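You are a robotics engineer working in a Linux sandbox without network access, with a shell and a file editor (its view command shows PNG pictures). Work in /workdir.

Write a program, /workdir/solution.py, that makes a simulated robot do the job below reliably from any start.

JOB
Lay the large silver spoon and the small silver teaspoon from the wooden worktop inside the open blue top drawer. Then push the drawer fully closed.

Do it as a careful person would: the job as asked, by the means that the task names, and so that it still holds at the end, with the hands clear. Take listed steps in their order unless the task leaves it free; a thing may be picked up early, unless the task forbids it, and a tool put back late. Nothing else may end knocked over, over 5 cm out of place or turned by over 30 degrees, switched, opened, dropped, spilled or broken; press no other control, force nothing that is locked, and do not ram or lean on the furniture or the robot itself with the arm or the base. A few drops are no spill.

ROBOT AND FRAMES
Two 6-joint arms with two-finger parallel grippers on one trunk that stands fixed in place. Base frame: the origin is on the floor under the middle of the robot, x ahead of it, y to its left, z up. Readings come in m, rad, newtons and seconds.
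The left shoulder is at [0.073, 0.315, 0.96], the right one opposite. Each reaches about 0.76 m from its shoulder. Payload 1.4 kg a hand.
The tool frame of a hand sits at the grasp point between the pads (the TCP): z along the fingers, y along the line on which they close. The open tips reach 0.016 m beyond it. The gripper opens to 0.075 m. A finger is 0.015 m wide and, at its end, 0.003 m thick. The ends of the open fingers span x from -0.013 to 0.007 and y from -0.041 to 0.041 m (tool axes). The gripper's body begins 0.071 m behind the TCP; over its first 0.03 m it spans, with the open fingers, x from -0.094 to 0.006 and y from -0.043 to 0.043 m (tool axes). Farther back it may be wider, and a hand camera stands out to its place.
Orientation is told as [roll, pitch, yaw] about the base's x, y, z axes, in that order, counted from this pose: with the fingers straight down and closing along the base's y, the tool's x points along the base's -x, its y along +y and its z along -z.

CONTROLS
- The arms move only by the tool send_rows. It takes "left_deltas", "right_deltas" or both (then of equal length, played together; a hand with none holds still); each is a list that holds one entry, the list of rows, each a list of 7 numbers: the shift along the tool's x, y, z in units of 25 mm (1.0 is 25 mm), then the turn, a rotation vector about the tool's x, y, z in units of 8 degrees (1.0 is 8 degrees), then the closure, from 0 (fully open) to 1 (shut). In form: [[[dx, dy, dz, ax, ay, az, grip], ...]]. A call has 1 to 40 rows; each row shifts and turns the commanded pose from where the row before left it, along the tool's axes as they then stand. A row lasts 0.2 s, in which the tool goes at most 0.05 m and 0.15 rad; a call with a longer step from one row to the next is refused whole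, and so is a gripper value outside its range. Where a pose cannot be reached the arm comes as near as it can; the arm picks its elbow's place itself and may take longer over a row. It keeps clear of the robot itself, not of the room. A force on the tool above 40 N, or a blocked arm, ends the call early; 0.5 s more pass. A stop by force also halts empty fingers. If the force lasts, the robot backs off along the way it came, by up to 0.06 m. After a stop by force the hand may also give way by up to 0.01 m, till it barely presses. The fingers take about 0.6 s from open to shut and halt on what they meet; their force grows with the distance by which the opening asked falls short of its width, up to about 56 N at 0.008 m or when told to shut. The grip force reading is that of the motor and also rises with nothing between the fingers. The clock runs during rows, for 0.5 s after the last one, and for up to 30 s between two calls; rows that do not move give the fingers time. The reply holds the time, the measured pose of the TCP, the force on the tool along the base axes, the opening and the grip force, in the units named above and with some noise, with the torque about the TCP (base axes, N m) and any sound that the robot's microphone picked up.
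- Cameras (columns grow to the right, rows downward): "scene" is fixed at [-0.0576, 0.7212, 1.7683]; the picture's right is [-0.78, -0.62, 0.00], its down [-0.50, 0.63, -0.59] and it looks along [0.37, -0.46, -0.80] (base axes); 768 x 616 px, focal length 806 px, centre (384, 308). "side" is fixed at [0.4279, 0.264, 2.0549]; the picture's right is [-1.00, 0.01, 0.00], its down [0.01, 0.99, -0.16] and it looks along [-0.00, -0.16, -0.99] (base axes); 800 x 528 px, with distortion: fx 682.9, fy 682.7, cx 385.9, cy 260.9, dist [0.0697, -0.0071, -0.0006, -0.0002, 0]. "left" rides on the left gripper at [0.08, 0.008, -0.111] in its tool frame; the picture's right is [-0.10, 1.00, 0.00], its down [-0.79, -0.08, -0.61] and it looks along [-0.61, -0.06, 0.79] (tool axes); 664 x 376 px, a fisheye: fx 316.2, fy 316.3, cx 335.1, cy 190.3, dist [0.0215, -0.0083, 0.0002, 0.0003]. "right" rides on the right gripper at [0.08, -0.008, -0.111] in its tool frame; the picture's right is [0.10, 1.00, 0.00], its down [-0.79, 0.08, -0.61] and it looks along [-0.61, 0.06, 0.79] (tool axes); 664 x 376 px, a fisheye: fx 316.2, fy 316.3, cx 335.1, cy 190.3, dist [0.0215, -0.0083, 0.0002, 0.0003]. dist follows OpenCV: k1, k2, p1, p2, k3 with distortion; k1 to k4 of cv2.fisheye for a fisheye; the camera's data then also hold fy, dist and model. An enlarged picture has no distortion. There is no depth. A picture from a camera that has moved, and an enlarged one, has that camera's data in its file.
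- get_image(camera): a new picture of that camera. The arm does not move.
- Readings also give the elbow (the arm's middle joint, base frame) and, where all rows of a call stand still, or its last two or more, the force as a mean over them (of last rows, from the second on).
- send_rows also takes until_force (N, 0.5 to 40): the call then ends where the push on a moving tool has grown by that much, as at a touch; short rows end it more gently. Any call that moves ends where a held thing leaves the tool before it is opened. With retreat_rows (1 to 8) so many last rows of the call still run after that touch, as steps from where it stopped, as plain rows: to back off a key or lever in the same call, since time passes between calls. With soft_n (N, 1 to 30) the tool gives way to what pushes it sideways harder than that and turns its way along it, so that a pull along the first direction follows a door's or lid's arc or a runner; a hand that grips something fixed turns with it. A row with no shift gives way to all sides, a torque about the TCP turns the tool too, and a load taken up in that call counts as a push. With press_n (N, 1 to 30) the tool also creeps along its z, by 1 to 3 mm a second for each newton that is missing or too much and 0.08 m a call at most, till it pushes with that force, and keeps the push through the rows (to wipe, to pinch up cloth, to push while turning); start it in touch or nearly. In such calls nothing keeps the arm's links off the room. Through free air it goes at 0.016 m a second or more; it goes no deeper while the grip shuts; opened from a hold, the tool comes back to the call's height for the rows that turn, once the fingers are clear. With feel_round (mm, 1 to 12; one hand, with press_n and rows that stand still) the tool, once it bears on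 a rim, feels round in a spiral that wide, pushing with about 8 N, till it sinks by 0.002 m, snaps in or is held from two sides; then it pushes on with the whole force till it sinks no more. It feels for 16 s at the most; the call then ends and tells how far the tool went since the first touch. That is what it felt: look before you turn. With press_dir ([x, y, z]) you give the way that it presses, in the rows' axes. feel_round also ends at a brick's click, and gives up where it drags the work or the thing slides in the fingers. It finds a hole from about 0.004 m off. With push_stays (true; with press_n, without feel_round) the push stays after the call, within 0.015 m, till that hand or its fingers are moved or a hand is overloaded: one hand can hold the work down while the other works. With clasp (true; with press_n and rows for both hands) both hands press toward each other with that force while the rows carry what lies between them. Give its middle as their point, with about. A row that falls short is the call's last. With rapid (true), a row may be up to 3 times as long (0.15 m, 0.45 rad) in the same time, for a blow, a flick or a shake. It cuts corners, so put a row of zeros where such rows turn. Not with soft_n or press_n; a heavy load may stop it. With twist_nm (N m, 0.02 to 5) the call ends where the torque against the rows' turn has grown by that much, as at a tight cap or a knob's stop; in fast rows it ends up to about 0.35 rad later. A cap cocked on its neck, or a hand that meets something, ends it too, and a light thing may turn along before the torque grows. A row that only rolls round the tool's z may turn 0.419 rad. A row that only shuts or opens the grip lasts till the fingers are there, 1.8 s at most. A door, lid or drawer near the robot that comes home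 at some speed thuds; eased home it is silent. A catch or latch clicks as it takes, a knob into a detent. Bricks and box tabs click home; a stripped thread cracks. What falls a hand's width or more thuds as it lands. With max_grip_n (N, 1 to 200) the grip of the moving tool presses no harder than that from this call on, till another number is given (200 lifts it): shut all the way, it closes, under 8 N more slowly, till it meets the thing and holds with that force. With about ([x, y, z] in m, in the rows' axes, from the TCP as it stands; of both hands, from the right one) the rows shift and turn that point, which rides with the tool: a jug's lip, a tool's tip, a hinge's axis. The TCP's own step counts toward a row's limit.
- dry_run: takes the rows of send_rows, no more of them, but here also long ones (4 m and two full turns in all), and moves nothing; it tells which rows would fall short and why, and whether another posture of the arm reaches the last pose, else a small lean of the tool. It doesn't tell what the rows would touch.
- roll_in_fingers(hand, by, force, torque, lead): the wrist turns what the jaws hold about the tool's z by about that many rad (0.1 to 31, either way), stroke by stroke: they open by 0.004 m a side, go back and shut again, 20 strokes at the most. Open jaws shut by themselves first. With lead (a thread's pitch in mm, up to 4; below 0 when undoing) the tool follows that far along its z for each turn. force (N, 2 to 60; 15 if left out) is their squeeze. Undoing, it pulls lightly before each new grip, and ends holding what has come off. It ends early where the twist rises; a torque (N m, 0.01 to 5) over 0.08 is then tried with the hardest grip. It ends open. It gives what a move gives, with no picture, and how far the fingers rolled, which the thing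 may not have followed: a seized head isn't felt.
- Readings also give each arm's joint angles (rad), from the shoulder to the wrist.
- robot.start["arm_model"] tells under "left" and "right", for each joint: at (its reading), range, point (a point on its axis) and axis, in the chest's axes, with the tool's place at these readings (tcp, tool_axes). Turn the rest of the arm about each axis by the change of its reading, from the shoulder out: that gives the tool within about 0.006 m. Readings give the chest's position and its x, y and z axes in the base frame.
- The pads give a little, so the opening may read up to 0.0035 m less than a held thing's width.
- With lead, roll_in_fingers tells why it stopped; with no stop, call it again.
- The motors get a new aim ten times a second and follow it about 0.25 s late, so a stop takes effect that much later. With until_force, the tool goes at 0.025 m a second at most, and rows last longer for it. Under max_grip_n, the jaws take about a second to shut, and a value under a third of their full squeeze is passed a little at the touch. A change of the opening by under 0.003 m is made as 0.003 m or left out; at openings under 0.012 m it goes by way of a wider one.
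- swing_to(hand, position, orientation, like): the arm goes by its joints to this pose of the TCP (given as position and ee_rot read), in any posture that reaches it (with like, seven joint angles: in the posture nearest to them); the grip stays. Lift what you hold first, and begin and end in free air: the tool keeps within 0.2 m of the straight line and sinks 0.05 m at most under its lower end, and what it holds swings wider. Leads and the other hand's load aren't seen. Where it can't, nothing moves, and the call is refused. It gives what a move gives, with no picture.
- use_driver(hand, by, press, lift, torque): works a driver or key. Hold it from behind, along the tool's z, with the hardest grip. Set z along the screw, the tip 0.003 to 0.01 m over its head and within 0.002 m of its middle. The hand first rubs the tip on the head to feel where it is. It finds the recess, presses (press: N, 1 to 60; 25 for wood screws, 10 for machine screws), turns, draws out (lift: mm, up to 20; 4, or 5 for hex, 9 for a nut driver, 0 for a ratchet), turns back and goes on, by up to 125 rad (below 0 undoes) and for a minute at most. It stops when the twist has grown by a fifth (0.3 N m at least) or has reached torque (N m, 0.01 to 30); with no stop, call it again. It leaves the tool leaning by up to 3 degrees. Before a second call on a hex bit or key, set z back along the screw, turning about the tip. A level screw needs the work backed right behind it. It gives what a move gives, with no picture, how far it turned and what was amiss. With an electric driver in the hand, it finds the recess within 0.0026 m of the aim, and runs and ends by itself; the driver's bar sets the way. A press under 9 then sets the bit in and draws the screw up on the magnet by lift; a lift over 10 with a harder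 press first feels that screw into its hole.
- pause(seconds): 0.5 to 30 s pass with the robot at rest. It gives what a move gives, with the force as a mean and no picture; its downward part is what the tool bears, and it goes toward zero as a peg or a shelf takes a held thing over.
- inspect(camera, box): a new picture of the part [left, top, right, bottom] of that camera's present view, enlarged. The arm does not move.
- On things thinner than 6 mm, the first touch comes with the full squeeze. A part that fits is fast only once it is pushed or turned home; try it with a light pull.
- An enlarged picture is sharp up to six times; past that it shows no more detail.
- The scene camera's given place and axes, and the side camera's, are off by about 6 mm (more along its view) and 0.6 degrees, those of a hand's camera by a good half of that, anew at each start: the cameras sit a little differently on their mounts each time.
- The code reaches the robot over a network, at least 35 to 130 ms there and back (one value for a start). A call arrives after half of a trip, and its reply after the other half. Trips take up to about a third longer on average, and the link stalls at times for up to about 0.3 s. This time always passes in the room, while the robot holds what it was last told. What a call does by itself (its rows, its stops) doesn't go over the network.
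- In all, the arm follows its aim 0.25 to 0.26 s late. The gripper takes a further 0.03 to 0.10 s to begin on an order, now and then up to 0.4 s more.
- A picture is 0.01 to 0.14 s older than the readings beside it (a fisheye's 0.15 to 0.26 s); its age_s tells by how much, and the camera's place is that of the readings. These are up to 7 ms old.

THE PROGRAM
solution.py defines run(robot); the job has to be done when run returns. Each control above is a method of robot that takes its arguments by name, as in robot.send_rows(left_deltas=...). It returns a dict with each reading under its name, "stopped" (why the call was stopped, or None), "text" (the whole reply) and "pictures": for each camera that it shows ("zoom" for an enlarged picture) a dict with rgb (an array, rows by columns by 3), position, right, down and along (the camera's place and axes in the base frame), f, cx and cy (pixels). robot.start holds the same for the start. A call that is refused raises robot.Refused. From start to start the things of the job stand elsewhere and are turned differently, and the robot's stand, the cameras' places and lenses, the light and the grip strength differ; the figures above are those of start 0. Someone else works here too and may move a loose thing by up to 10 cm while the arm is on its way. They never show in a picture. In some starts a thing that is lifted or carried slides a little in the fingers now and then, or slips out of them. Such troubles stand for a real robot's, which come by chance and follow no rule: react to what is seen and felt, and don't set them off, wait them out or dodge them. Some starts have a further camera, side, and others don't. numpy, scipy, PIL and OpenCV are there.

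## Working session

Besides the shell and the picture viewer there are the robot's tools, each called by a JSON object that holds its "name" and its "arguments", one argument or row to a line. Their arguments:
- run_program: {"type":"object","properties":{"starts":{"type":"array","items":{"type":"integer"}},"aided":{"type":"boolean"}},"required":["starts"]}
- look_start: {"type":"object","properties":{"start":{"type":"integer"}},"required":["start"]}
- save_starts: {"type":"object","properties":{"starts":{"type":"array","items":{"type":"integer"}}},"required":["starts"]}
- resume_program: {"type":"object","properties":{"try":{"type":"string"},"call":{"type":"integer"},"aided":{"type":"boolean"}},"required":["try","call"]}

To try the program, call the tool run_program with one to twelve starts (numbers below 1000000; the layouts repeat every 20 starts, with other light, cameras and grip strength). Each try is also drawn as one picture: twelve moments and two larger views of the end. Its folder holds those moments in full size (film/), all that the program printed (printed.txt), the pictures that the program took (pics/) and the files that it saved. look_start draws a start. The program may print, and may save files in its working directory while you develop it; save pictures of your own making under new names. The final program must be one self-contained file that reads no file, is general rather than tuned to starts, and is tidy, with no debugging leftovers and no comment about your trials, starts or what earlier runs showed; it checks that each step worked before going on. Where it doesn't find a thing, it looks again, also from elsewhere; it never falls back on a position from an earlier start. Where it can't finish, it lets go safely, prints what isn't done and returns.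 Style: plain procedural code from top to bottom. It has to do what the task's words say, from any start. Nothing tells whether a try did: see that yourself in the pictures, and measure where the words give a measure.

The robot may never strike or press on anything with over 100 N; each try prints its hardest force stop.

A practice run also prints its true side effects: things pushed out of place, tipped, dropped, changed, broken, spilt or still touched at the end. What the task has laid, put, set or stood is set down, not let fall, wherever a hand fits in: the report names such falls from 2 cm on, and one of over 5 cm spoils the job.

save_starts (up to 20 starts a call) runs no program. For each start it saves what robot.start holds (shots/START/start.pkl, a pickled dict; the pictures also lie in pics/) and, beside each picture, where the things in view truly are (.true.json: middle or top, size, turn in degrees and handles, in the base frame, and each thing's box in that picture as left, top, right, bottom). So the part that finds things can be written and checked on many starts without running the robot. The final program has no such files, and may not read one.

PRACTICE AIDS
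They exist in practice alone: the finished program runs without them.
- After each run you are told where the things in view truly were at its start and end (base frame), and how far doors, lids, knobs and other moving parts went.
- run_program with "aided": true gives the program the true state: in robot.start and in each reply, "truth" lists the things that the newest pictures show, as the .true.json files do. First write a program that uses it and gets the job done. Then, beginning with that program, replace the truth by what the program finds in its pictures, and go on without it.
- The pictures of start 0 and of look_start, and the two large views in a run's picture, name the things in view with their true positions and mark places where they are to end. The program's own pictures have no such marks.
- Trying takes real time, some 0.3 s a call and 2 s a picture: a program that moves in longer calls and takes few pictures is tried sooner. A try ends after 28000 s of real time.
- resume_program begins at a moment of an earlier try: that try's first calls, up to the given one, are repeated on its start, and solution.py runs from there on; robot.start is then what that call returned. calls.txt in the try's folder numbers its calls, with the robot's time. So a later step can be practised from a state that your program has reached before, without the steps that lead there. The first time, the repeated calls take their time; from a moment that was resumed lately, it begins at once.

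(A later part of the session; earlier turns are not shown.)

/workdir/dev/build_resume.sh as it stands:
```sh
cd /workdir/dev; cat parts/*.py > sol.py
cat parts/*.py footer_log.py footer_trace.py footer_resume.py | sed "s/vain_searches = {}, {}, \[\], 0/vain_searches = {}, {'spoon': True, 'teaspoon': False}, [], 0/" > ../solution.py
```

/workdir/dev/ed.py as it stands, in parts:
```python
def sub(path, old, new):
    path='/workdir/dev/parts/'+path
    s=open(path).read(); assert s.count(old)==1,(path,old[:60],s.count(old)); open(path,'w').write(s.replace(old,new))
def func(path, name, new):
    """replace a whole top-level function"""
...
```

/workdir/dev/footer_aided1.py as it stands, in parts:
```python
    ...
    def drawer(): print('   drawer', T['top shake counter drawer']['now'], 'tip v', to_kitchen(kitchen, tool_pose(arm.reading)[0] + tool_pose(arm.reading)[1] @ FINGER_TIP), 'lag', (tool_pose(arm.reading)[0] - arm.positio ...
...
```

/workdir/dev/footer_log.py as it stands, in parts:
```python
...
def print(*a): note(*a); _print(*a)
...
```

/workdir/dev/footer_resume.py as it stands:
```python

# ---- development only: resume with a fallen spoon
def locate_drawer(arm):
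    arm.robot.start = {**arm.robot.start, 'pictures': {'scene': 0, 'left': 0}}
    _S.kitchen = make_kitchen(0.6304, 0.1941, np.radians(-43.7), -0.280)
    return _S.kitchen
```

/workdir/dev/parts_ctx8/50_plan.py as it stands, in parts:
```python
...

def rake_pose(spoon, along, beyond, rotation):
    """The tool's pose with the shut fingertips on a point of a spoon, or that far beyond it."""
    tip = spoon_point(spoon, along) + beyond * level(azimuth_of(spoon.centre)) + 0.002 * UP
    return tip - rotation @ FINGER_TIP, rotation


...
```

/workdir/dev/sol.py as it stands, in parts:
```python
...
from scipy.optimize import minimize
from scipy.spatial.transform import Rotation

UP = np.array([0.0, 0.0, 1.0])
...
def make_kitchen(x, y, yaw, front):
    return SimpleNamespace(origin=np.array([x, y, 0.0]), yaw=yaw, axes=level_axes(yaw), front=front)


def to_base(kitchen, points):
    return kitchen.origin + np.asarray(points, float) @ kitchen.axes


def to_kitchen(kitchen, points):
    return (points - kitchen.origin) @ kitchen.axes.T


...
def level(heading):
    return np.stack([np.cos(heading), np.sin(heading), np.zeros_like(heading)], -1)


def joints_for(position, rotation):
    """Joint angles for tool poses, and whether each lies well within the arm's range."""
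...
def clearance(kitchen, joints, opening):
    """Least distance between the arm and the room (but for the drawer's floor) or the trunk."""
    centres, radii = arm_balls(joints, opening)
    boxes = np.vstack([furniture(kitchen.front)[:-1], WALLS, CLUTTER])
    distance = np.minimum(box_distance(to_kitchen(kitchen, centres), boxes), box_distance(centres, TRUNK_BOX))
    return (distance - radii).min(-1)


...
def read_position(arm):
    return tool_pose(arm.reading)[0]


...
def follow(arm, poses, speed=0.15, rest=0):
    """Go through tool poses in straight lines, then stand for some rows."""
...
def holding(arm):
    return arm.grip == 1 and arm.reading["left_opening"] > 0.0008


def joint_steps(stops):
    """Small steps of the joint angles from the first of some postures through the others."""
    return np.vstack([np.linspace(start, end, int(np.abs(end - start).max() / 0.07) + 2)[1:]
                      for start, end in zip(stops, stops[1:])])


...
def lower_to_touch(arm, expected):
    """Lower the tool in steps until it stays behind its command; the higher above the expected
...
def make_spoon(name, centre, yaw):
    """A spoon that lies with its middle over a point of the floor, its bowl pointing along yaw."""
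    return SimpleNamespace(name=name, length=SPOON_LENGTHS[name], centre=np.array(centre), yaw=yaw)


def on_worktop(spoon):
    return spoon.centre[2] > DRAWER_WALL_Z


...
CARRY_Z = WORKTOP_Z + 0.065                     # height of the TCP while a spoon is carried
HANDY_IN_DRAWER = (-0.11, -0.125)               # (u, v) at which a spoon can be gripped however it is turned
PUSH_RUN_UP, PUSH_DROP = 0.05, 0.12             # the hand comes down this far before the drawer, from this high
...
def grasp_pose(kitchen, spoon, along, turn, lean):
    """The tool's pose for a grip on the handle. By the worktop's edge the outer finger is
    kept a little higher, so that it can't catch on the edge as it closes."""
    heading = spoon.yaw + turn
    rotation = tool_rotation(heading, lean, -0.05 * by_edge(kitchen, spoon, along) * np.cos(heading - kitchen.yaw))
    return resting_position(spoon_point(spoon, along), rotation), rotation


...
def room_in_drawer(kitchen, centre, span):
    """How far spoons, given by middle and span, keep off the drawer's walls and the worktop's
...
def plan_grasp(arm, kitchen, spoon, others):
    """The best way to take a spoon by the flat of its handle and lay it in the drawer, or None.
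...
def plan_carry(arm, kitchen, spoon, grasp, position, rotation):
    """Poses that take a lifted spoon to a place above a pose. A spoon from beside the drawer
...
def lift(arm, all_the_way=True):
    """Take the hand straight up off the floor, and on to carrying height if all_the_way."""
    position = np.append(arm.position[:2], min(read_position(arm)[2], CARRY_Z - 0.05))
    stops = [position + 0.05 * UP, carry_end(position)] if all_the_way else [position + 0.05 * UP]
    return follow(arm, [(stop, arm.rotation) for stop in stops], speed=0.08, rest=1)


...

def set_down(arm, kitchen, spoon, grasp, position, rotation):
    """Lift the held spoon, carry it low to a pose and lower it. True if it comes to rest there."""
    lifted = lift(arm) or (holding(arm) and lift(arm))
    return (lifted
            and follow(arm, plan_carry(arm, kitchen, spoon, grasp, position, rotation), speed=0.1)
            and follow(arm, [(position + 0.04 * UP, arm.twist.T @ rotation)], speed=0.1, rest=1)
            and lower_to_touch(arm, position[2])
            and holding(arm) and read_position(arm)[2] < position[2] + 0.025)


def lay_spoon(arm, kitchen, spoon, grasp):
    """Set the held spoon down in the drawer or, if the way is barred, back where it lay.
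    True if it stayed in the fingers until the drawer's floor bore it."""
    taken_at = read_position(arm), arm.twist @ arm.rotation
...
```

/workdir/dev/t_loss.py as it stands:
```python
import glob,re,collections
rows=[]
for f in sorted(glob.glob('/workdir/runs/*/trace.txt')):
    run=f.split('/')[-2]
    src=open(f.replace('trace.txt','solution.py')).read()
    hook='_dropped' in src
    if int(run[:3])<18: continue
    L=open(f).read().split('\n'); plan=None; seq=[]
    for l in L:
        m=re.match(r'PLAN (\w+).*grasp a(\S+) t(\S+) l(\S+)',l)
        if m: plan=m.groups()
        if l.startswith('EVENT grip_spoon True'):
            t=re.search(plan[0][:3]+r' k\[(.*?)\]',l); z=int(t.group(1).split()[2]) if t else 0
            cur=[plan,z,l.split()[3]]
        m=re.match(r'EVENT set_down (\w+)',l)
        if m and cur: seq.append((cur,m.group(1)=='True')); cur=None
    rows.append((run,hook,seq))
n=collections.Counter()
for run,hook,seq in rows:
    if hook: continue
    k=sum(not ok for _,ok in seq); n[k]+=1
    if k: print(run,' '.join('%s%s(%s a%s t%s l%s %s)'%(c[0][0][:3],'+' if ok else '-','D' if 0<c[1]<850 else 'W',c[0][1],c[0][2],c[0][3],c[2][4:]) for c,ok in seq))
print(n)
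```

{"name": "resume_program", "arguments": {
  "try": "035_start504",
  "call": 80,
  "aided": true
}}

```text
start 504: the program ran to its end; ended at 711 s after 243 calls; force stops 0; side effects: none; picture: runs/037_start504/film.png
truly, at the start (base frame, m): spoon middle [0.576, 0.387, 0.919], turned -63.0 degrees; top shake counter drawer inside top [0.64, 0.168, 0.76], turned -45.0 degrees; teaspoon middle [0.553, 0.277, 0.917], turned 135.0 degrees; top shake counter drawer middle [0.593, 0.121, 0.778], slid to 0.32 (shut 0.0, open 0.475); gym towel middle [0.543, -0.324, 1.132], its own corners [[0.639, -0.222, 1.019], [0.444, -0.405, 1.032], [0.455, -0.423, 1.026], [0.645, -0.238, 1.037]], 12% lying open; shaker cup middle [0.622, 0.622, 0.985], turned 135.0 degrees
truly, at the end (base frame, m): spoon middle [0.837, 0.345, 0.768], turned -56.0 degrees; teaspoon middle [0.729, 0.362, 0.767], turned 134.0 degrees; top shake counter drawer middle [0.819, 0.347, 0.778], slid to 0.0 (shut 0.0, open 0.475); gym towel middle [0.543, -0.324, 1.132], its own corners [[0.639, -0.222, 1.019], [0.444, -0.405, 1.032], [0.455, -0.423, 1.026], [0.645, -0.238, 1.037]], 12% lying open
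truly, parts that move: top shake counter drawer slides from 0 (shut) to 475 (open) mm: 320 at the start, 0 to 320 on the way, 0 at the end; shake mixer power switch slides from 0 (shut) to 16 (open) mm: 0 at the start, 0 to 0 on the way, 0 at the end; second shake counter drawer slides from 0 (shut) to 475 (open) mm: 0 at the start, 0 to 0 on the way, 0 at the end; third shake counter drawer slides from 0 (shut) to 475 (open) mm: 0 at the start, 0 to 0 on the way, 0 at the end
The spoon lies in the drawer.
The teaspoon lies in the drawer.
The drawer is shut.
rake grip+ set_- grip+ set_- grip+ set_- grip+ set_- rake grip+ set_+ push+ calls 243 t 711.0
```

```bash
cd /workdir/runs/037_start504; grep -E "^(PLAN|TRACK|EVENT)|left the|lost|stopped|thud|sound" trace.txt | cut -c1-250
```

```text
PLAN teaspoon cost 10.1 rep 0 grasp a-0.06 t210 l46 room 0.045 to tea k[ -40 -100  760] y150.0
PLAN teaspoon cost 29.9 rep 0 rake a0.33 l20 pull [-0.02 -0.06]
PLAN teaspoon cost 29.8 rep 0 rake a0.33 l22 pull [-0.02 -0.06]
TRACK hover tea k[-82 -59 764] y191.5 s0.07(0.00 0.00 0.47) err[ 8 -7] 2.8 step [ 1.5 -1.4  1. ] tip [ 0.35 -0.79 41.86]
EVENT rake_spoon None o0.0000 spo k[ 35 -87 768] y359 t0 tea k[ -79 -107  774] y186 t20
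PLAN teaspoon cost 1.3 rep 0 grasp a-0.06 t180 l20 room 0.042 to tea k[ -60 -140  760] y180.0
PLAN teaspoon cost 1.3 rep 0 grasp a-0.06 t180 l20 room 0.042 to tea k[ -60 -140  760] y180.0
PLAN teaspoon cost 1.3 rep 0 grasp a-0.06 t180 l20 room 0.042 to tea k[ -60 -140  760] y180.0
TRACK hover tea k[-100 -116  764] y187.4 s0.60(0.76 0.77 0.46) err[ 8 -2] -1.3 step [ 1.4  3.1 -0.8] tip [-0.05 -2.95 42.26]
TRACK touch tea k[ -98 -115  758] y186.9 s0.49(0.58 0.47 0.45) err[ 7 -2] -1.8 step [-1.6 -0.6  1.9] tip [-0.05  0.46  2.73]
EVENT grip_spoon True o0.0049 spo k[ 35 -87 768] y359 t0 tea k[ -91 -111  767] y192 t28
  #58 lift<set_down<g<lay_spoon t296 p[0.4695, 0.1826, 0.8495] lag[  30   -6 -126] F[0.1, -0.1, -0.1] o0.0000 g42 stopped in row 8 (left hand): the held thing left the tool; the commanded pose is now the measured one
EVENT set_down False o0.0000 spo k[ 35 -90 769] y359 t17 tea k[ -86 -122  767] y204 t18
PLAN teaspoon cost 6.1 rep 1 grasp a-0.16 t188 l18 room 0.042 to tea k[ -60 -140  760] y172.5
PLAN teaspoon cost 6.1 rep 1 grasp a-0.16 t188 l18 room 0.042 to tea k[ -60 -140  760] y172.5
PLAN teaspoon cost 5.8 rep 1 grasp a-0.16 t188 l20 room 0.042 to tea k[ -60 -140  760] y172.5
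TRACK hover tea k[ -88 -120  760] y202.3 s0.49(0.64 0.64 0.37) err[ 1 -3] -1.4 step [-2.9  1.2 -1.5] tip [-0.14 -1.15 39.64]
TRACK touch tea k[ -87 -121  758] y203.5 s0.55(0.48 0.57 0.55) err[ 1 -1] -0.2 step [-0.6  1.7  1.7] tip [-0.18 -1.84  2.87]
EVENT grip_spoon True o0.0065 spo k[ 35 -80 769] y349 t17 tea k[ -83 -121  767] y210 t3
  #89 lift<set_down<g<lay_spoon t364 p[0.4939, 0.165, 0.8429] lag[  35   -9 -132] F[-1.5, 0.3, 0.1] o0.0000 g46 stopped in row 7 (left hand): the held thing left the tool; the commanded pose is now the measured one
EVENT set_down False o0.0000 spo k[ 35 -80 769] y349 t17 tea k[ -86 -123  767] y209 t0
PLAN teaspoon cost 10.6 rep 2 grasp a-0.16 t188 l22 room 0.042 to tea k[ -60 -140  760] y172.5
PLAN teaspoon cost 10.6 rep 2 grasp a-0.16 t188 l22 room 0.042 to tea k[ -60 -140  760] y172.5
PLAN teaspoon cost 10.6 rep 2 grasp a-0.16 t188 l22 room 0.042 to tea k[ -60 -140  760] y172.5
TRACK hover tea k[ -91 -123  760] y210.6 s0.49(0.74 0.64 0.34) err[ 4 -3] 1.9 step [ 0.   2.1 -1.5] tip [-0.16 -1.83 40.91]
TRACK touch tea k[ -88 -123  756] y210.1 s0.60(0.57 0.54 0.62) err[ 1 -1] 1.4 step [-3.3  1.9  0.4] tip [-0.15 -1.42  4.25]
EVENT grip_spoon True o0.0063 spo k[ 35 -80 769] y349 t17 tea k[ -86 -122  767] y217 t4
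  #121 lift<set_down<g<lay_spoon t436 p[0.4571, 0.1793, 0.969] lag[ 2  2 -6] F[0.1, -0.4, -2.2] o0.0000 g46 heard: thud stopped in row 16 (left hand): the held thing left the tool; the commanded pose is now the measured one
EVENT set_down False o0.0000 spo k[ 35 -80 769] y349 t17 tea k[ -60 -111  767] y202 t22
PLAN teaspoon cost 3.2 rep 0 grasp a0.04 t188 l20 room 0.042 to tea k[ -60 -140  760] y172.5
PLAN teaspoon cost 3.2 rep 0 grasp a0.04 t188 l20 room 0.042 to tea k[ -60 -140  760] y172.5
PLAN teaspoon cost 3.1 rep 0 grasp a0.04 t188 l22 room 0.042 to tea k[ -60 -140  760] y172.5
TRACK hover tea k[ -64 -112  762] y201.6 s0.62(0.72 0.51 0.60) err[ 5 -1] -0.1 step [-1.1  2.6 -2.3] tip [ 0.04 -2.44 42.92]
TRACK touch tea k[ -61 -111  758] y201.5 s0.43(0.60 0.31 0.39) err[ 2 -1] -0.2 step [-3.3  0.3  2.3] tip [ 0.06 -0.26  2.48]
EVENT grip_spoon True o0.0047 spo k[ 35 -80 769] y349 t17 tea k[ -55 -111  767] y205 t9
  #152 lift<set_down<g<lay_spoon t506 p[0.4677, 0.1692, 0.9072] lag[ 14  -4 -68] F[-1.2, -0.4, -0.6] o0.0000 g46 stopped in row 12 (left hand): the held thing left the tool; the commanded pose is now the measured one
EVENT set_down False o0.0000 spo k[ 36 -79 769] y349 t17 tea k[ -39 -110  767] y195 t18
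PLAN teaspoon cost 29.9 rep 1 rake a-0.38 l30 pull [-0.06 -0.02]
PLAN teaspoon cost 29.9 rep 1 rake a-0.38 l30 pull [-0.06 -0.02]
PLAN teaspoon cost 23.6 rep 0 rake a0.33 l20 pull [-0.06 -0.02]
TRACK hover tea k[ -40 -113  763] y193.7 s0.57(0.74 0.65 0.45) err[2 3] -1.0 step [-4.3  6.9 -0.4] tip [ 0.37 -7.66 41.97]
TRACK hover tea k[ -40 -112  760] y193.3 s0.59(0.68 0.68 0.49) err[1 2] -1.4 step [-0.5 -0.9 -2.9] tip [ 0.36  2.72 41.21]
EVENT rake_spoon None o0.0000 spo k[ 36 -79 769] y349 t17 tea k[ -77 -127  767] y192 t4
PLAN teaspoon cost 10.0 rep 2 grasp a-0.26 t180 l22 room 0.042 to tea k[ -60 -140  760] y180.0
PLAN teaspoon cost 10.0 rep 2 grasp a-0.26 t180 l22 room 0.042 to tea k[ -60 -140  760] y180.0
PLAN teaspoon cost 10.0 rep 2 grasp a-0.26 t180 l22 room 0.042 to tea k[ -60 -140  760] y180.0
TRACK hover tea k[ -91 -136  761] y194.5 s0.30(0.61 0.67 0.13) err[4 0] 3.8 step [-1.3  4.3 -2.1] tip [-0.26 -3.89 43.26]
TRACK touch tea k[ -90 -137  758] y192.7 s0.42(0.25 0.60 0.40) err[3 2] 2.0 step [-1.1  1.7  1.5] tip [-0.28 -0.65  3.17]
EVENT grip_spoon True o0.0068 spo k[ 36 -79 769] y349 t17 tea k[ -86 -128  767] y193 t1
EVENT set_down True o0.0068 spo k[ 36 -79 769] y349 t17 tea k[ -52 -137  767] y178 t6
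EVENT push_home True o0.0000 spo k[ 45 252 768] y348 t14 tea k[-45 190 767] y178 t18
```

```bash
cd /workdir/dev; sed -i 's/    if hook: continue/    if not hook: continue/' t_loss.py; python t_loss.py; grep -h "held thing left" ../runs/0{18,2?,30,36}_*/trace.txt | sed -E 's/p\[.*lag/lag/; s/F\[[^]]*\]//; s/\(left hand.*//' ; grep -E "#(5[0-9]|8[0-9]) " ../runs/037_start504/trace.txt | cut -c1-170
```

```text
031_start440 tea-(W a-0.26 t180 l32 066) tea+(D a-0.26 t180 l20 069) spo-(W a-0.26 t186 l46 096) spo+(D a-0.26 t165 l22 021)
031_start441 tea-(W a-0.26 t0 l20 071) tea+(D a-0.26 t0 l18 069) spo-(W a-0.26 t186 l44 094) spo+(D a-0.16 t195 l42 019)
031_start442 tea-(W a-0.26 t183 l32 070) tea+(D a-0.26 t180 l22 013) spo-(W a-0.26 t180 l36 094) spo-(D a-0.26 t180 l22 095) spo+(D a-0.26 t172 l22 101)
031_start443 tea-(W a-0.26 t0 l40 070) tea+(D a-0.26 t22 l46 020) spo-(W a-0.26 t180 l46 098) spo+(D a-0.16 t180 l22 087)
031_start444 tea-(W a-0.26 t180 l32 069) spo-(W a-0.26 t12 l42 101)
031_start446 tea-(W a-0.26 t0 l22 072) spo-(W a-0.26 t180 l30 096) spo+(D a-0.26 t180 l22 017) tea-(W a-0.26 t0 l22 067) tea+(D a-0.26 t-7 l16 017)
031_start449 spo-(W a-0.26 t0 l40 102) spo+(D a-0.16 t22 l46 019) tea-(W a-0.26 t180 l36 064) tea+(D a-0.16 t202 l28 016)
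031_start451 spo-(W a-0.26 t0 l40 104) tea-(W a-0.22 t189 l46 017)
031_start452 tea-(W a-0.26 t183 l42 067) tea+(D a-0.26 t180 l28 064) spo-(W a-0.26 t183 l42 098) spo+(D a-0.16 t180 l28 019)
031_start457 tea-(W a-0.26 t177 l36 061) tea+(D a-0.26 t172 l28 067) spo-(W a-0.26 t0 l34 099) spo+(D a-0.06 t7 l46 074)
032_start444 tea-(W a-0.26 t180 l32 069) tea+(D a-0.26 t210 l44 010) spo-(W a-0.26 t12 l40 100) spo+(D a-0.26 t0 l22 096)
032_start450 tea-(W a-0.26 t3 l26 073) tea+(D a-0.16 t180 l28 017) spo-(W a-0.26 t6 l40 096) spo+(D a-0.36 t-15 l22 010)
032_start451 spo-(W a-0.26 t0 l38 096) spo-(D a-0.36 t0 l22 113) spo+(D a-0.36 t0 l16 110) tea-(W a-0.26 t180 l38 067)
032_start453 spo-(W a-0.26 t6 l44 105) spo+(D a-0.26 t0 l22 096) tea-(W a-0.26 t183 l38 063) tea+(D a-0.06 t180 l20 054)
032_start455 spo-(W a-0.26 t0 l38 104) spo+(D a-0.06 t0 l34 066) tea-(W a-0.26 t180 l38 061)
032_start458 spo-(W a-0.26 t0 l20 101) spo+(D a-0.16 t7 l20 086) tea-(W a-0.26 t180 l28 068) tea+(D a-0.26 t180 l22 014)
033_start444 tea-(W a-0.26 t180 l32 069) tea+(D a-0.26 t180 l22 016) spo-(W a-0.26 t12 l40 101) spo+(D a-0.26 t0 l22 094)
033_start450 tea-(W a-0.26 t3 l26 073) tea+(D a-0.06 t195 l46 023) spo-(W a-0.26 t12 l46 096) spo+(D a-0.16 t7 l14 020)
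033_start460 tea-(W a-0.26 t180 l30 070) tea+(D a-0.36 t180 l16 013) spo-(W a-0.26 t189 l42 093)
033_start463 tea-(W a-0.26 t0 l40 068) tea+(D a-0.26 t0 l22 065) spo-(W a-0.26 t180 l46 101) spo+(D a-0.06 t180 l12 072)
033_start469 spo-(W a-0.26 t0 l40 101) spo+(D a0.04 t15 l32 062) tea-(W a-0.26 t183 l36 016) tea-(D a-0.26 t195 l36 016) tea+(D a-0.26 t188 l36 016)
033_start476 tea-(W a-0.26 t0 l20 078) tea+(D a-0.16 t0 l16 062) spo-(W a-0.26 t180 l36 089) spo+(D a0.04 t195 l14 022)
Counter({2: 18, 3: 4})
  #22 lift<set_down<g<lay_spoon t42 lag[0 4 3]  o0.0000 g40 stopped in row 5 
  #23 set_down<g<lay_spoon<work_on_spoon t49 lag[ 47 151  -7]  o0.0000 g41 stopped in row 12 
  #115 lift<set_down<g<lay_spoon t211 lag[0 0 4]  o0.0000 g42 stopped in row 6 
  #157 set_down<g<lay_spoon<work_on_spoon t287 lag[10 12 -3]  o0.0000 g43 heard: thud stopped in row 34 
  #30 set_down<g<lay_spoon<work_on_spoon t54 lag[ 54 124  -2]  o0.0000 g38 stopped in row 12 
  #59 lift<set_down<g<lay_spoon t107 lag[-1  1  3]  o0.0000 g43 stopped in row 6 
  #52 set_down<g<lay_spoon<work_on_spoon t101 lag[106 171  -5]  o0.0000 g39 stopped in row 7 
  #21 lift<set_down<g<lay_spoon t44 lag[0 2 5]  o0.0000 g38 stopped in row 6 
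  #71 set_down<g<lay_spoon<work_on_spoon t143 lag[ 85 184 -10]  o0.0000 g45 stopped in row 7 
  #71 lift<set_down<g<lay_spoon t145 lag[-2  1  3]  o0.0000 g40 stopped in row 6 
  #47 lift<set_down<g<lay_spoon t92 lag[-1 -2  4]  o0.0000 g40 stopped in row 6 
  #129 lift<set_down<g<lay_spoon t248 lag[-2  2  1]  o0.0000 g38 stopped in row 6 
  #38 lift<set_down<g<lay_spoon t80 lag[1 1 4]  o0.0000 g40 stopped in row 6 
  #66 lift<set_down<g<lay_spoon t128 lag[-1 -2  5]  o0.0000 g38 stopped in row 5 
  #148 lift<set_down<g<lay_spoon t293 lag[0 3 2]  o0.0000 g36 stopped in row 6 
  #59 set_down<g<lay_spoon<work_on_spoon t116 lag[ 73 189   4]  o0.0000 g42 stopped in row 9 
  #28 lift<set_down<g<lay_spoon t62 lag[-2 -2 -2]  o0.0000 g42 stopped in row 5 
  #20 lift<set_down<g<lay_spoon t40 lag[-1 -1  4]  o0.0000 g42 stopped in row 5 
  #24 set_down<g<lay_spoon<work_on_spoon t46 lag[ 50  86 -10]  o0.0000 g39 stopped in row 11 
  #23 set_down<g<lay_spoon<work_on_spoon t48 lag[ 48 110  -5]  o0.0000 g45 stopped in row 10 
  #80 set_down<g<lay_spoon<work_on_spoon t161 lag[149 195   3]  o0.0000 g41 stopped in row 8 
  #101 lift<set_down<g<lay_spoon t196 lag[-3  2  2]  o0.0000 g41 stopped in row 6 
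  #102 set_down<g<lay_spoon<work_on_spoon t212 lag[ 6 14  5]  o0.0000 g40 heard: thud stopped in row 15 
  #57 lift<set_down<g<lay_spoon t112 lag[ 0 -2 -5]  o0.0000 g46 left hand out of reach, approached as far as the arm can: row 4 (row 4: joint 4 at its end (1 is at the shoulder); short by 0.016 m and 0.0 rad) stopped in row 5 
  #50 settle_at<land<grip_spoon<g t286 p[0.4822, 0.1772, 0.8132] lag[-1  1 10] F[0.3, -0.4, 1.4] o0.0315 g0 
  #51 shift<lower_to_touch<land<grip_spoon t287 p[0.4833, 0.1771, 0.8033] lag[ 0  1 10] F[3.6, -1.1, 1.0] o0.0315 g0 
  #52 shift<lower_to_touch<land<grip_spoon t288 p[0.4835, 0.177, 0.7938] lag[ 1  1 10] F[0.0, -0.9, 2.3] o0.0315 g0 
  #53 shift<lower_to_touch<land<grip_spoon t290 p[0.4836, 0.1772, 0.7842] lag[ 1  1 11] F[-0.5, -1.1, 2.7] o0.0315 g0 
  #54 shift<lower_to_touch<land<grip_spoon t291 p[0.4837, 0.1771, 0.7744] lag[ 1  1 11] F[-0.3, -1.3, 3.7] o0.0315 g0 
  #55 shift<lower_to_touch<land<grip_spoon t292 p[0.4838, 0.1772, 0.774] lag[ 1  1 20] F[-2.8, 0.9, 6.9] o0.0313 g0 
  #56 get_image {'camera': 'left'}
  #57 set_opening<grip_spoon<g<work_on_spoon t294 p[0.4884, 0.1787, 0.7735] lag[ 5  3 20] F[-3.8, 0.8, 6.5] o0.0049 g60 
  #58 lift<set_down<g<lay_spoon t296 p[0.4695, 0.1826, 0.8495] lag[  30   -6 -126] F[0.1, -0.1, -0.1] o0.0000 g42 stopped in row 8 (left hand): the held thing left the to
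  #59 set_opening<lay_spoon<work_on_spoon<lay_spoo t298 p[0.4695, 0.1827, 0.8495] lag[0 0 0] F[-0.3, 0.2, -0.9] o0.0320 g0 
  #80 get_image {'camera': 'left'}
  #81 settle_at<land<grip_spoon<g t354 p[0.502, 0.1613, 0.8036] lag[0 1 4] F[-5.0, 1.3, 1.5] o0.0317 g0 
  #82 shift<lower_to_touch<land<grip_spoon t355 p[0.506, 0.1598, 0.7963] lag[ 4 -1  7] F[0.8, 0.7, 2.1] o0.0317 g0 
  #83 shift<lower_to_touch<land<grip_spoon t356 p[0.5052, 0.1599, 0.7872] lag[ 3 -1  8] F[-0.3, -0.5, 3.2] o0.0317 g0 
  #84 shift<lower_to_touch<land<grip_spoon t357 p[0.5059, 0.1596, 0.7766] lag[ 4 -1  7] F[-1.2, -0.1, 2.3] o0.0317 g0 
  #85 shift<lower_to_touch<land<grip_spoon t358 p[0.5056, 0.16, 0.7736] lag[ 3 -1 14] F[-1.6, 0.4, 6.4] o0.0317 g0 
  #86 shift<lower_to_touch<land<grip_spoon t360 p[0.5056, 0.1599, 0.7733] lag[ 3 -1 24] F[-2.8, -0.1, 9.8] o0.0317 g0 
  #87 get_image {'camera': 'left'}
  #88 set_opening<grip_spoon<g<work_on_spoon t362 p[0.5097, 0.1594, 0.7734] lag[ 7 -1 24] F[-2.1, 1.5, 7.4] o0.0065 g60 
  #89 lift<set_down<g<lay_spoon t364 p[0.4939, 0.165, 0.8429] lag[  35   -9 -132] F[-1.5, 0.3, 0.1] o0.0000 g46 stopped in row 7 (left hand): the held thing left the tool
```

```bash
cd /workdir/dev; cat ed.py; python - <<'E'
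from ed import *
sub('parts/50_plan.py','''def rake_pose(''','''def low_way_free(arm, kitchen, position, rotation):
    """Whether the hand can go from the drawer's floor to a pose on it without rising out of the drawer."""
    positions = np.array([read_position(arm), position]) + LOW_LIFT * UP
    joints = joints_for(positions, np.array([arm.twist @ arm.rotation, rotation]))[0]
    return clearance(kitchen, joint_steps(joints), 0.01).min() > 0.005


def rake_pose(''') if False else None
E
grep -n "0\.05 \* UP\|CARRY_Z - 0.05\|0\.04 \* UP" parts/*.py
```

```text
def sub(path, old, new):
    path='/workdir/dev/parts/'+path
    s=open(path).read(); assert s.count(old)==1,(path,old[:60],s.count(old)); open(path,'w').write(s.replace(old,new))
def func(path, name, new):
    """replace a whole top-level function"""
    import re
    path='/workdir/dev/parts/'+path
    s=open(path).read()
    m=re.search(r'^def %s\(.*?(?=^\S|\Z)'%name, s, re.S|re.M)
    i=m.start(); j=re.search(r'^\S', s[s.index('\n',i):], re.M)
    j=len(s) if j is None else s.index('\n',i)+j.start()
    body=s[i:j]; tail=body[len(body.rstrip('\n')):]
    open(path,'w').write(s[:i]+(new.strip('\n')+tail if new else '')+s[j:])
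parts/50_plan.py:61:    for way_point in (position, *np.linspace(position + 0.05 * UP, carry_end(position), 4)):
parts/60_job.py:115:    position = np.append(arm.position[:2], min(read_position(arm)[2], CARRY_Z - 0.05))
parts/60_job.py:116:    stops = [position + 0.05 * UP, carry_end(position)] if all_the_way else [position + 0.05 * UP]
parts/60_job.py:152:            and follow(arm, [(position + 0.04 * UP, arm.twist.T @ rotation)], speed=0.1, rest=1)
```

```bash
cd /workdir/dev; python - <<'E'
from ed import *
sub('00_head.py','import Rotation','import Rotation, Slerp')
sub('50_plan.py','''def rake_pose(''','''def free_in_drawer(arm, kitchen, spoon, grasp, position, rotation):
    """Whether the arm and the held spoon can go straight to a pose, low over the drawer's floor."""
    turning = Slerp([0, 1], Rotation.from_matrix([arm.twist @ arm.rotation, rotation]))
    rotations = turning(np.linspace(0, 1, 12)).as_matrix()
    positions = np.linspace(read_position(arm), position, len(rotations))
    span = spoon.length * level(np.arctan2(-rotations[:, 0, 1], rotations[:, 1, 1]) - grasp.turn)
    room = room_in_drawer(kitchen, positions - grasp.along * span, span)
    joints, reached = joints_for(positions + LOW_CARRY * UP, rotations)
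    return reached.all() and min(room.min(), clearance(kitchen, joints, 0.0).min()) > 0.003


def rake_pose(''')
sub('50_plan.py','''HANDY_IN_DRAWER =''','''LOW_CARRY = 0.04                                # a spoon is lowered by touch from this far above its place
HANDY_IN_DRAWER =''')
func('60_job.py','set_down','''
def set_down(arm, kitchen, spoon, grasp, position, rotation):
    """Lift the held spoon no higher than need be, carry it to a pose and lower it.
    True if it comes to rest there."""
    high = on_worktop(spoon) or not free_in_drawer(arm, kitchen, spoon, grasp, position, rotation)
    carried = lift(arm, high) or (holding(arm) and lift(arm, high))
    if carried and high:
        carried = follow(arm, plan_carry(arm, kitchen, spoon, grasp, position, rotation), speed=0.1)
    return (carried
            and follow(arm, [(position + LOW_CARRY * UP, arm.twist.T @ rotation)], speed=0.1, rest=1)
            and lower_to_touch(arm, position[2])
            and holding(arm) and read_position(arm)[2] < position[2] + 0.025)
''')
E
sh build_resume.sh; cat t_fall3.py | head -40; cat > t_low.py <<'E'
import pickle,glob
from sol import *
rng=np.random.default_rng(0)
Ks=[make_kitchen(x,y,np.radians(-45),-0.282) for x,y in ((0.642,0.17),(0.642,0.029),(0.606,0.064),(0.712,0.029))]
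n=ok=0
for i in range(70):
    K=Ks[i%4]; name=('spoon','teaspoon')[i//4%2]
    s=make_spoon(name,to_base(K,[rng.uniform(-.18,0),rng.uniform(-.17,-.05),.76]),K.yaw+rng.normal(0,.6)+np.pi*rng.integers(2))
    arm=SimpleNamespace(twist=np.eye(3))
    g=plan_grasp(arm,K,s,[])
    if not g or g.cost>30: continue
    p,R=grasp_pose(K,s,g.along,g.turn,g.lean); arm.rotation=R
    arm.reading=dict(left_position=p,left_ee_rot=[0,0,0])
    f=free_in_drawer(arm,K,s,g,g.place.position,g.place.rotation); n+=1; ok+=f
    if not f: print(name,to_kitchen(K,s.centre).round(2),np.degrees(s.yaw-K.yaw).round(),'->',to_kitchen(K,g.place.spoon.centre).round(2),np.degrees(g.place.spoon.yaw-K.yaw).round(),g.cost)
print(ok,n)
E
time python t_low.py
```

```text
exec(open('t_fall2.py').read().split("sets={")[0])
for K in [(0.64,0.168),(0.71,0.027),(0.71,-0.044)]:
    k=make_kitchen(*K,np.radians(-45),SHUT_V-0.32); print(K, 'base in kitchen', to_kitchen(k,ARM_BASE).round(2))
    us=np.arange(-0.2,0.09,0.04)
    print('      ',' '.join('%5.2f   '%u for u in us))
    for v in (-0.04,-0.07,-0.1,-0.13,-0.16,-0.19):
        row=[]
        for u in us:
            n=0
            for j,yaw in enumerate(np.radians(np.arange(0,360,40))):
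                s=make_spoon(['spoon','teaspoon'][j%2],to_base(k,[u,v,DRAWER_FLOOR_Z]),k.yaw+yaw)
                n+=feas(k,s,[-0.38,-0.26,-0.14,-0.02,0.08],np.arange(-30,31,10),np.arange(10,47,6),0.14*s.length+0.012)
            row.append('%d (%.2f)'%(n,np.linalg.norm(s.centre-ARM_BASE)))
        print('%5.2f  '%v,' '.join(row))
63 63
real	0m23.523s
user	0m22.352s
sys	0m0.991s
```

{"name": "resume_program", "arguments": {
  "try": "035_start504",
  "call": 80,
  "aided": true
}}

```text
start 504: the program ran to its end; ended at 391 s after 85 calls; force stops 0; side effects: none; picture: runs/038_start504/film.png
truly, at the start (base frame, m): spoon middle [0.576, 0.387, 0.919], turned -63.0 degrees; top shake counter drawer inside top [0.64, 0.168, 0.76], turned -45.0 degrees; teaspoon middle [0.553, 0.277, 0.917], turned 135.0 degrees; top shake counter drawer middle [0.593, 0.121, 0.778], slid to 0.32 (shut 0.0, open 0.475); gym towel middle [0.543, -0.324, 1.132], its own corners [[0.639, -0.222, 1.019], [0.444, -0.405, 1.032], [0.455, -0.423, 1.026], [0.645, -0.238, 1.037]], 12% lying open; shaker cup middle [0.622, 0.622, 0.985], turned 135.0 degrees
truly, at the end (base frame, m): spoon middle [0.825, 0.337, 0.768], turned -46.0 degrees; teaspoon middle [0.726, 0.357, 0.767], turned 160.0 degrees; top shake counter drawer middle [0.819, 0.347, 0.778], slid to 0.0 (shut 0.0, open 0.475); gym towel middle [0.543, -0.324, 1.132], its own corners [[0.639, -0.222, 1.019], [0.444, -0.405, 1.032], [0.455, -0.423, 1.026], [0.645, -0.238, 1.037]], 12% lying open
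truly, parts that move: top shake counter drawer slides from 0 (shut) to 475 (open) mm: 320 at the start, 0 to 320 on the way, 0 at the end; shake mixer power switch slides from 0 (shut) to 16 (open) mm: 0 at the start, 0 to 0 on the way, 0 at the end; second shake counter drawer slides from 0 (shut) to 475 (open) mm: 0 at the start, 0 to 0 on the way, 0 at the end; third shake counter drawer slides from 0 (shut) to 475 (open) mm: 0 at the start, 0 to 0 on the way, 0 at the end
The spoon lies in the drawer.
The teaspoon lies in the drawer.
The drawer is shut.
rake grip+ set_+ push+ calls 85 t 390.9
```

```bash
cd /workdir/runs; for r in 030_start437 018_start251; do echo == $r; grep -E "^KITCHEN|left the|EVENT set_down" $r/trace.txt | cut -c1-200; grep -A3 "EVENT set_down False" $r/trace.txt | cut -c1-150; grep "look twist" $r/trace.txt | tail -1; done
cat > /workdir/dev/build_resume.sh <<'E'
# usage: x y yaw front let_go
cd /workdir/dev; cat parts/*.py > sol.py
cat parts/*.py footer_log.py footer_trace.py footer_resume.py | sed "s/vain_searches = {}, {}, \[\], 0/vain_searches = {}, $5, [], 0/; s/0.6304, 0.1941, np.radians(-43.7), -0.280/$1, $2, np.radians($3), $4/" > ../solution.py
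E
```

```text
== 030_start437
KITCHEN 0.179 [0.7071 0.0355] -45.2 front -0.279 err [-8.  1.] -0.2
KITCHEN 0.060 [ 0.8273 -0.4486] -129.2 front -0.182 err [ 419. -256.] -84.2
KITCHEN 0.145 [0.7234 0.0266] -45.1 front -0.288 err [10.  6.] -0.1
EVENT set_down True o0.0066 spo k[-40  98 919] y9 t0 tea k[ -93 -159  767] y171 t1
  #102 set_down<g<lay_spoon<work_on_spoon t212 p[0.5761, 0.0513, 0.9802] lag[ 6 14  5] F[-2.0, 0.8, -1.4] o0.0000 g40 heard: thud stopped in row 15 (left hand): the held thing left the tool; the comma
EVENT set_down False o0.0000 spo k[-165  -60  768] y2 t14 tea k[ -94 -162  767] y170 t13
EVENT set_down False o0.0000 spo k[-165  -60  768] y2 t14 tea k[ -94 -162  767] y170 t13
  #103 set_opening<lay_spoon<work_on_spoon<lay_spoo t213 p[0.576, 0.0511, 0.9802] lag[0 0 0] F[0.3, 1.4, 0.1] o0.0260 g0 
  #104 lift<work_on_spoon<lay_spoons t214 p[0.575, 0.0516, 0.9641] lag[ -1   0 -11] F[7.5, -4.0, 1.9] o0.0260 g0 
  #105 set_opening<fits_in_view<search<lay_spoons t216 p[0.5764, 0.0514, 0.9729] lag[ 0  0 -2] F[-2.7, 0.8, -1.8] o0.0749 g0 
   look twist [-0.3  1.5  4.1] mount [ 1.6 -2.3 -7.4] spo k[  18 -109  769] y272 t17 tea k[ -86 -185  767] y183 t13
== 018_start251
KITCHEN 0.190 [ 0.7244 -0.0452] -45.1 front -0.284 err [11.  6.] -0.1
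KITCHEN 0.032 [0.9287 0.0818] -16.1 front -0.325 err [ 66. 241.] 28.9
KITCHEN 0.185 [ 0.7192 -0.0345] -44.7 front -0.286 err [-0. 10.] 0.3
  #30 set_down<g<lay_spoon<work_on_spoon t54 p[0.589, 0.0719, 0.9725] lag[ 54 124  -2] F[6.0, -2.1, 1.5] o0.0000 g38 stopped in row 12 (left hand): the held thing left the tool; the commanded pose is 
EVENT set_down False o0.0000 spo k[-111  -19  774] y36 t93 tea k[-138    1  917] y180 t13
EVENT set_down True o0.0013 spo k[-125    1  769] y42 t17 tea k[-107 -141  770] y141 t89
EVENT set_down False o0.0000 spo k[-111  -19  774] y36 t93 tea k[-138    1  917] y180 t13
  #31 set_opening<lay_spoon<work_on_spoon<lay_spoo t55 p[0.5893, 0.0725, 0.9723] lag[0 1 0] F[-0.5, -1.4, -0.3] o0.0260 g0 
  #32 lift<work_on_spoon<lay_spoons t56 p[0.5901, 0.0728, 0.9783] lag[1 1 3] F[2.8, -1.6, 0.9] o0.0260 g0 
  #33 set_opening<fits_in_view<search<lay_spoons t59 p[0.5899, 0.0725, 0.9781] lag[1 1 3] F[3.8, -0.8, 1.5] o0.0749 g0 
   look twist [ 0.3 -1.4 -4.7] mount [ 5.2  1.1 -7.9] spo k[-125    1  769] y42 t17 tea k[-108 -139  767] y125 t13
```

```bash
cd /workdir/dev; sh build_resume.sh 0.7234 0.0266 -45.1 -0.288 "{'teaspoon': True, 'spoon': False}"; tail -3 ../solution.py
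```

```text
    arm.robot.start = {**arm.robot.start, 'pictures': {'scene': 0, 'left': 0}}
    _S.kitchen = make_kitchen(0.7234, 0.0266, np.radians(-45.1), -0.288)
    return _S.kitchen
```

{"name": "resume_program", "arguments": {
  "try": "030_start437",
  "call": 105,
  "aided": true
}}

```text
start 437: the program ran to its end; ended at 915 s after 193 calls; force stops 0; side effects: none; picture: runs/039_start437/film.png
truly, at the start (base frame, m): spoon middle [0.764, 0.124, 0.919], turned -36.0 degrees; top shake counter drawer inside top [0.71, 0.027, 0.76], turned -45.0 degrees; teaspoon middle [0.636, 0.189, 0.917], turned -126.0 degrees; top shake counter drawer middle [0.663, -0.02, 0.778], slid to 0.32 (shut 0.0, open 0.475); gym towel middle [0.614, -0.465, 1.132], its own corners [[0.709, -0.363, 1.019], [0.515, -0.546, 1.032], [0.526, -0.564, 1.026], [0.716, -0.38, 1.037]], 12% lying open; shaker cup middle [0.693, 0.481, 0.985], turned 135.0 degrees
truly, at the end (base frame, m): spoon middle [0.848, 0.296, 0.769], turned 125.0 degrees; teaspoon middle [0.68, 0.263, 0.767], turned 146.0 degrees; top shake counter drawer middle [0.89, 0.206, 0.778], slid to -0.0 (shut 0.0, open 0.475); gym towel middle [0.614, -0.465, 1.132], its own corners [[0.709, -0.363, 1.019], [0.515, -0.546, 1.032], [0.526, -0.564, 1.026], [0.716, -0.38, 1.037]], 12% lying open
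truly, parts that move: top shake counter drawer slides from 0 (shut) to 475 (open) mm: 320 at the start, 0 to 353.1 on the way, -0 at the end; shake mixer power switch slides from 0 (shut) to 16 (open) mm: 0 at the start, 0 to 0 on the way, 0 at the end; second shake counter drawer slides from 0 (shut) to 475 (open) mm: 0 at the start, 0 to 0 on the way, 0 at the end; third shake counter drawer slides from 0 (shut) to 475 (open) mm: 0 at the start, 0 to 0 on the way, 0 at the end
The teaspoon lies in the drawer.
The spoon lies in the drawer.
The drawer is shut.
rake rake grip+ set_+ push+ calls 193 t 914.6
```

```bash
cd /workdir/dev; sh build_resume.sh 0.7192 -0.0345 -44.7 -0.286 "{'spoon': False}"; tail -3 ../solution.py
```

```text
    arm.robot.start = {**arm.robot.start, 'pictures': {'scene': 0, 'left': 0}}
    _S.kitchen = make_kitchen(0.7192, -0.0345, np.radians(-44.7), -0.286)
    return _S.kitchen
```

{"name": "resume_program", "arguments": {
  "try": "018_start251",
  "call": 33,
  "aided": true
}}

```text
refused: try: one of 035_start508, 035_start505, 035_start503, 035_start500, 035_start509, 035_start506, 035_start502, 035_start504, 036_start504, 037_start504, 038_start504, 039_start437
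```

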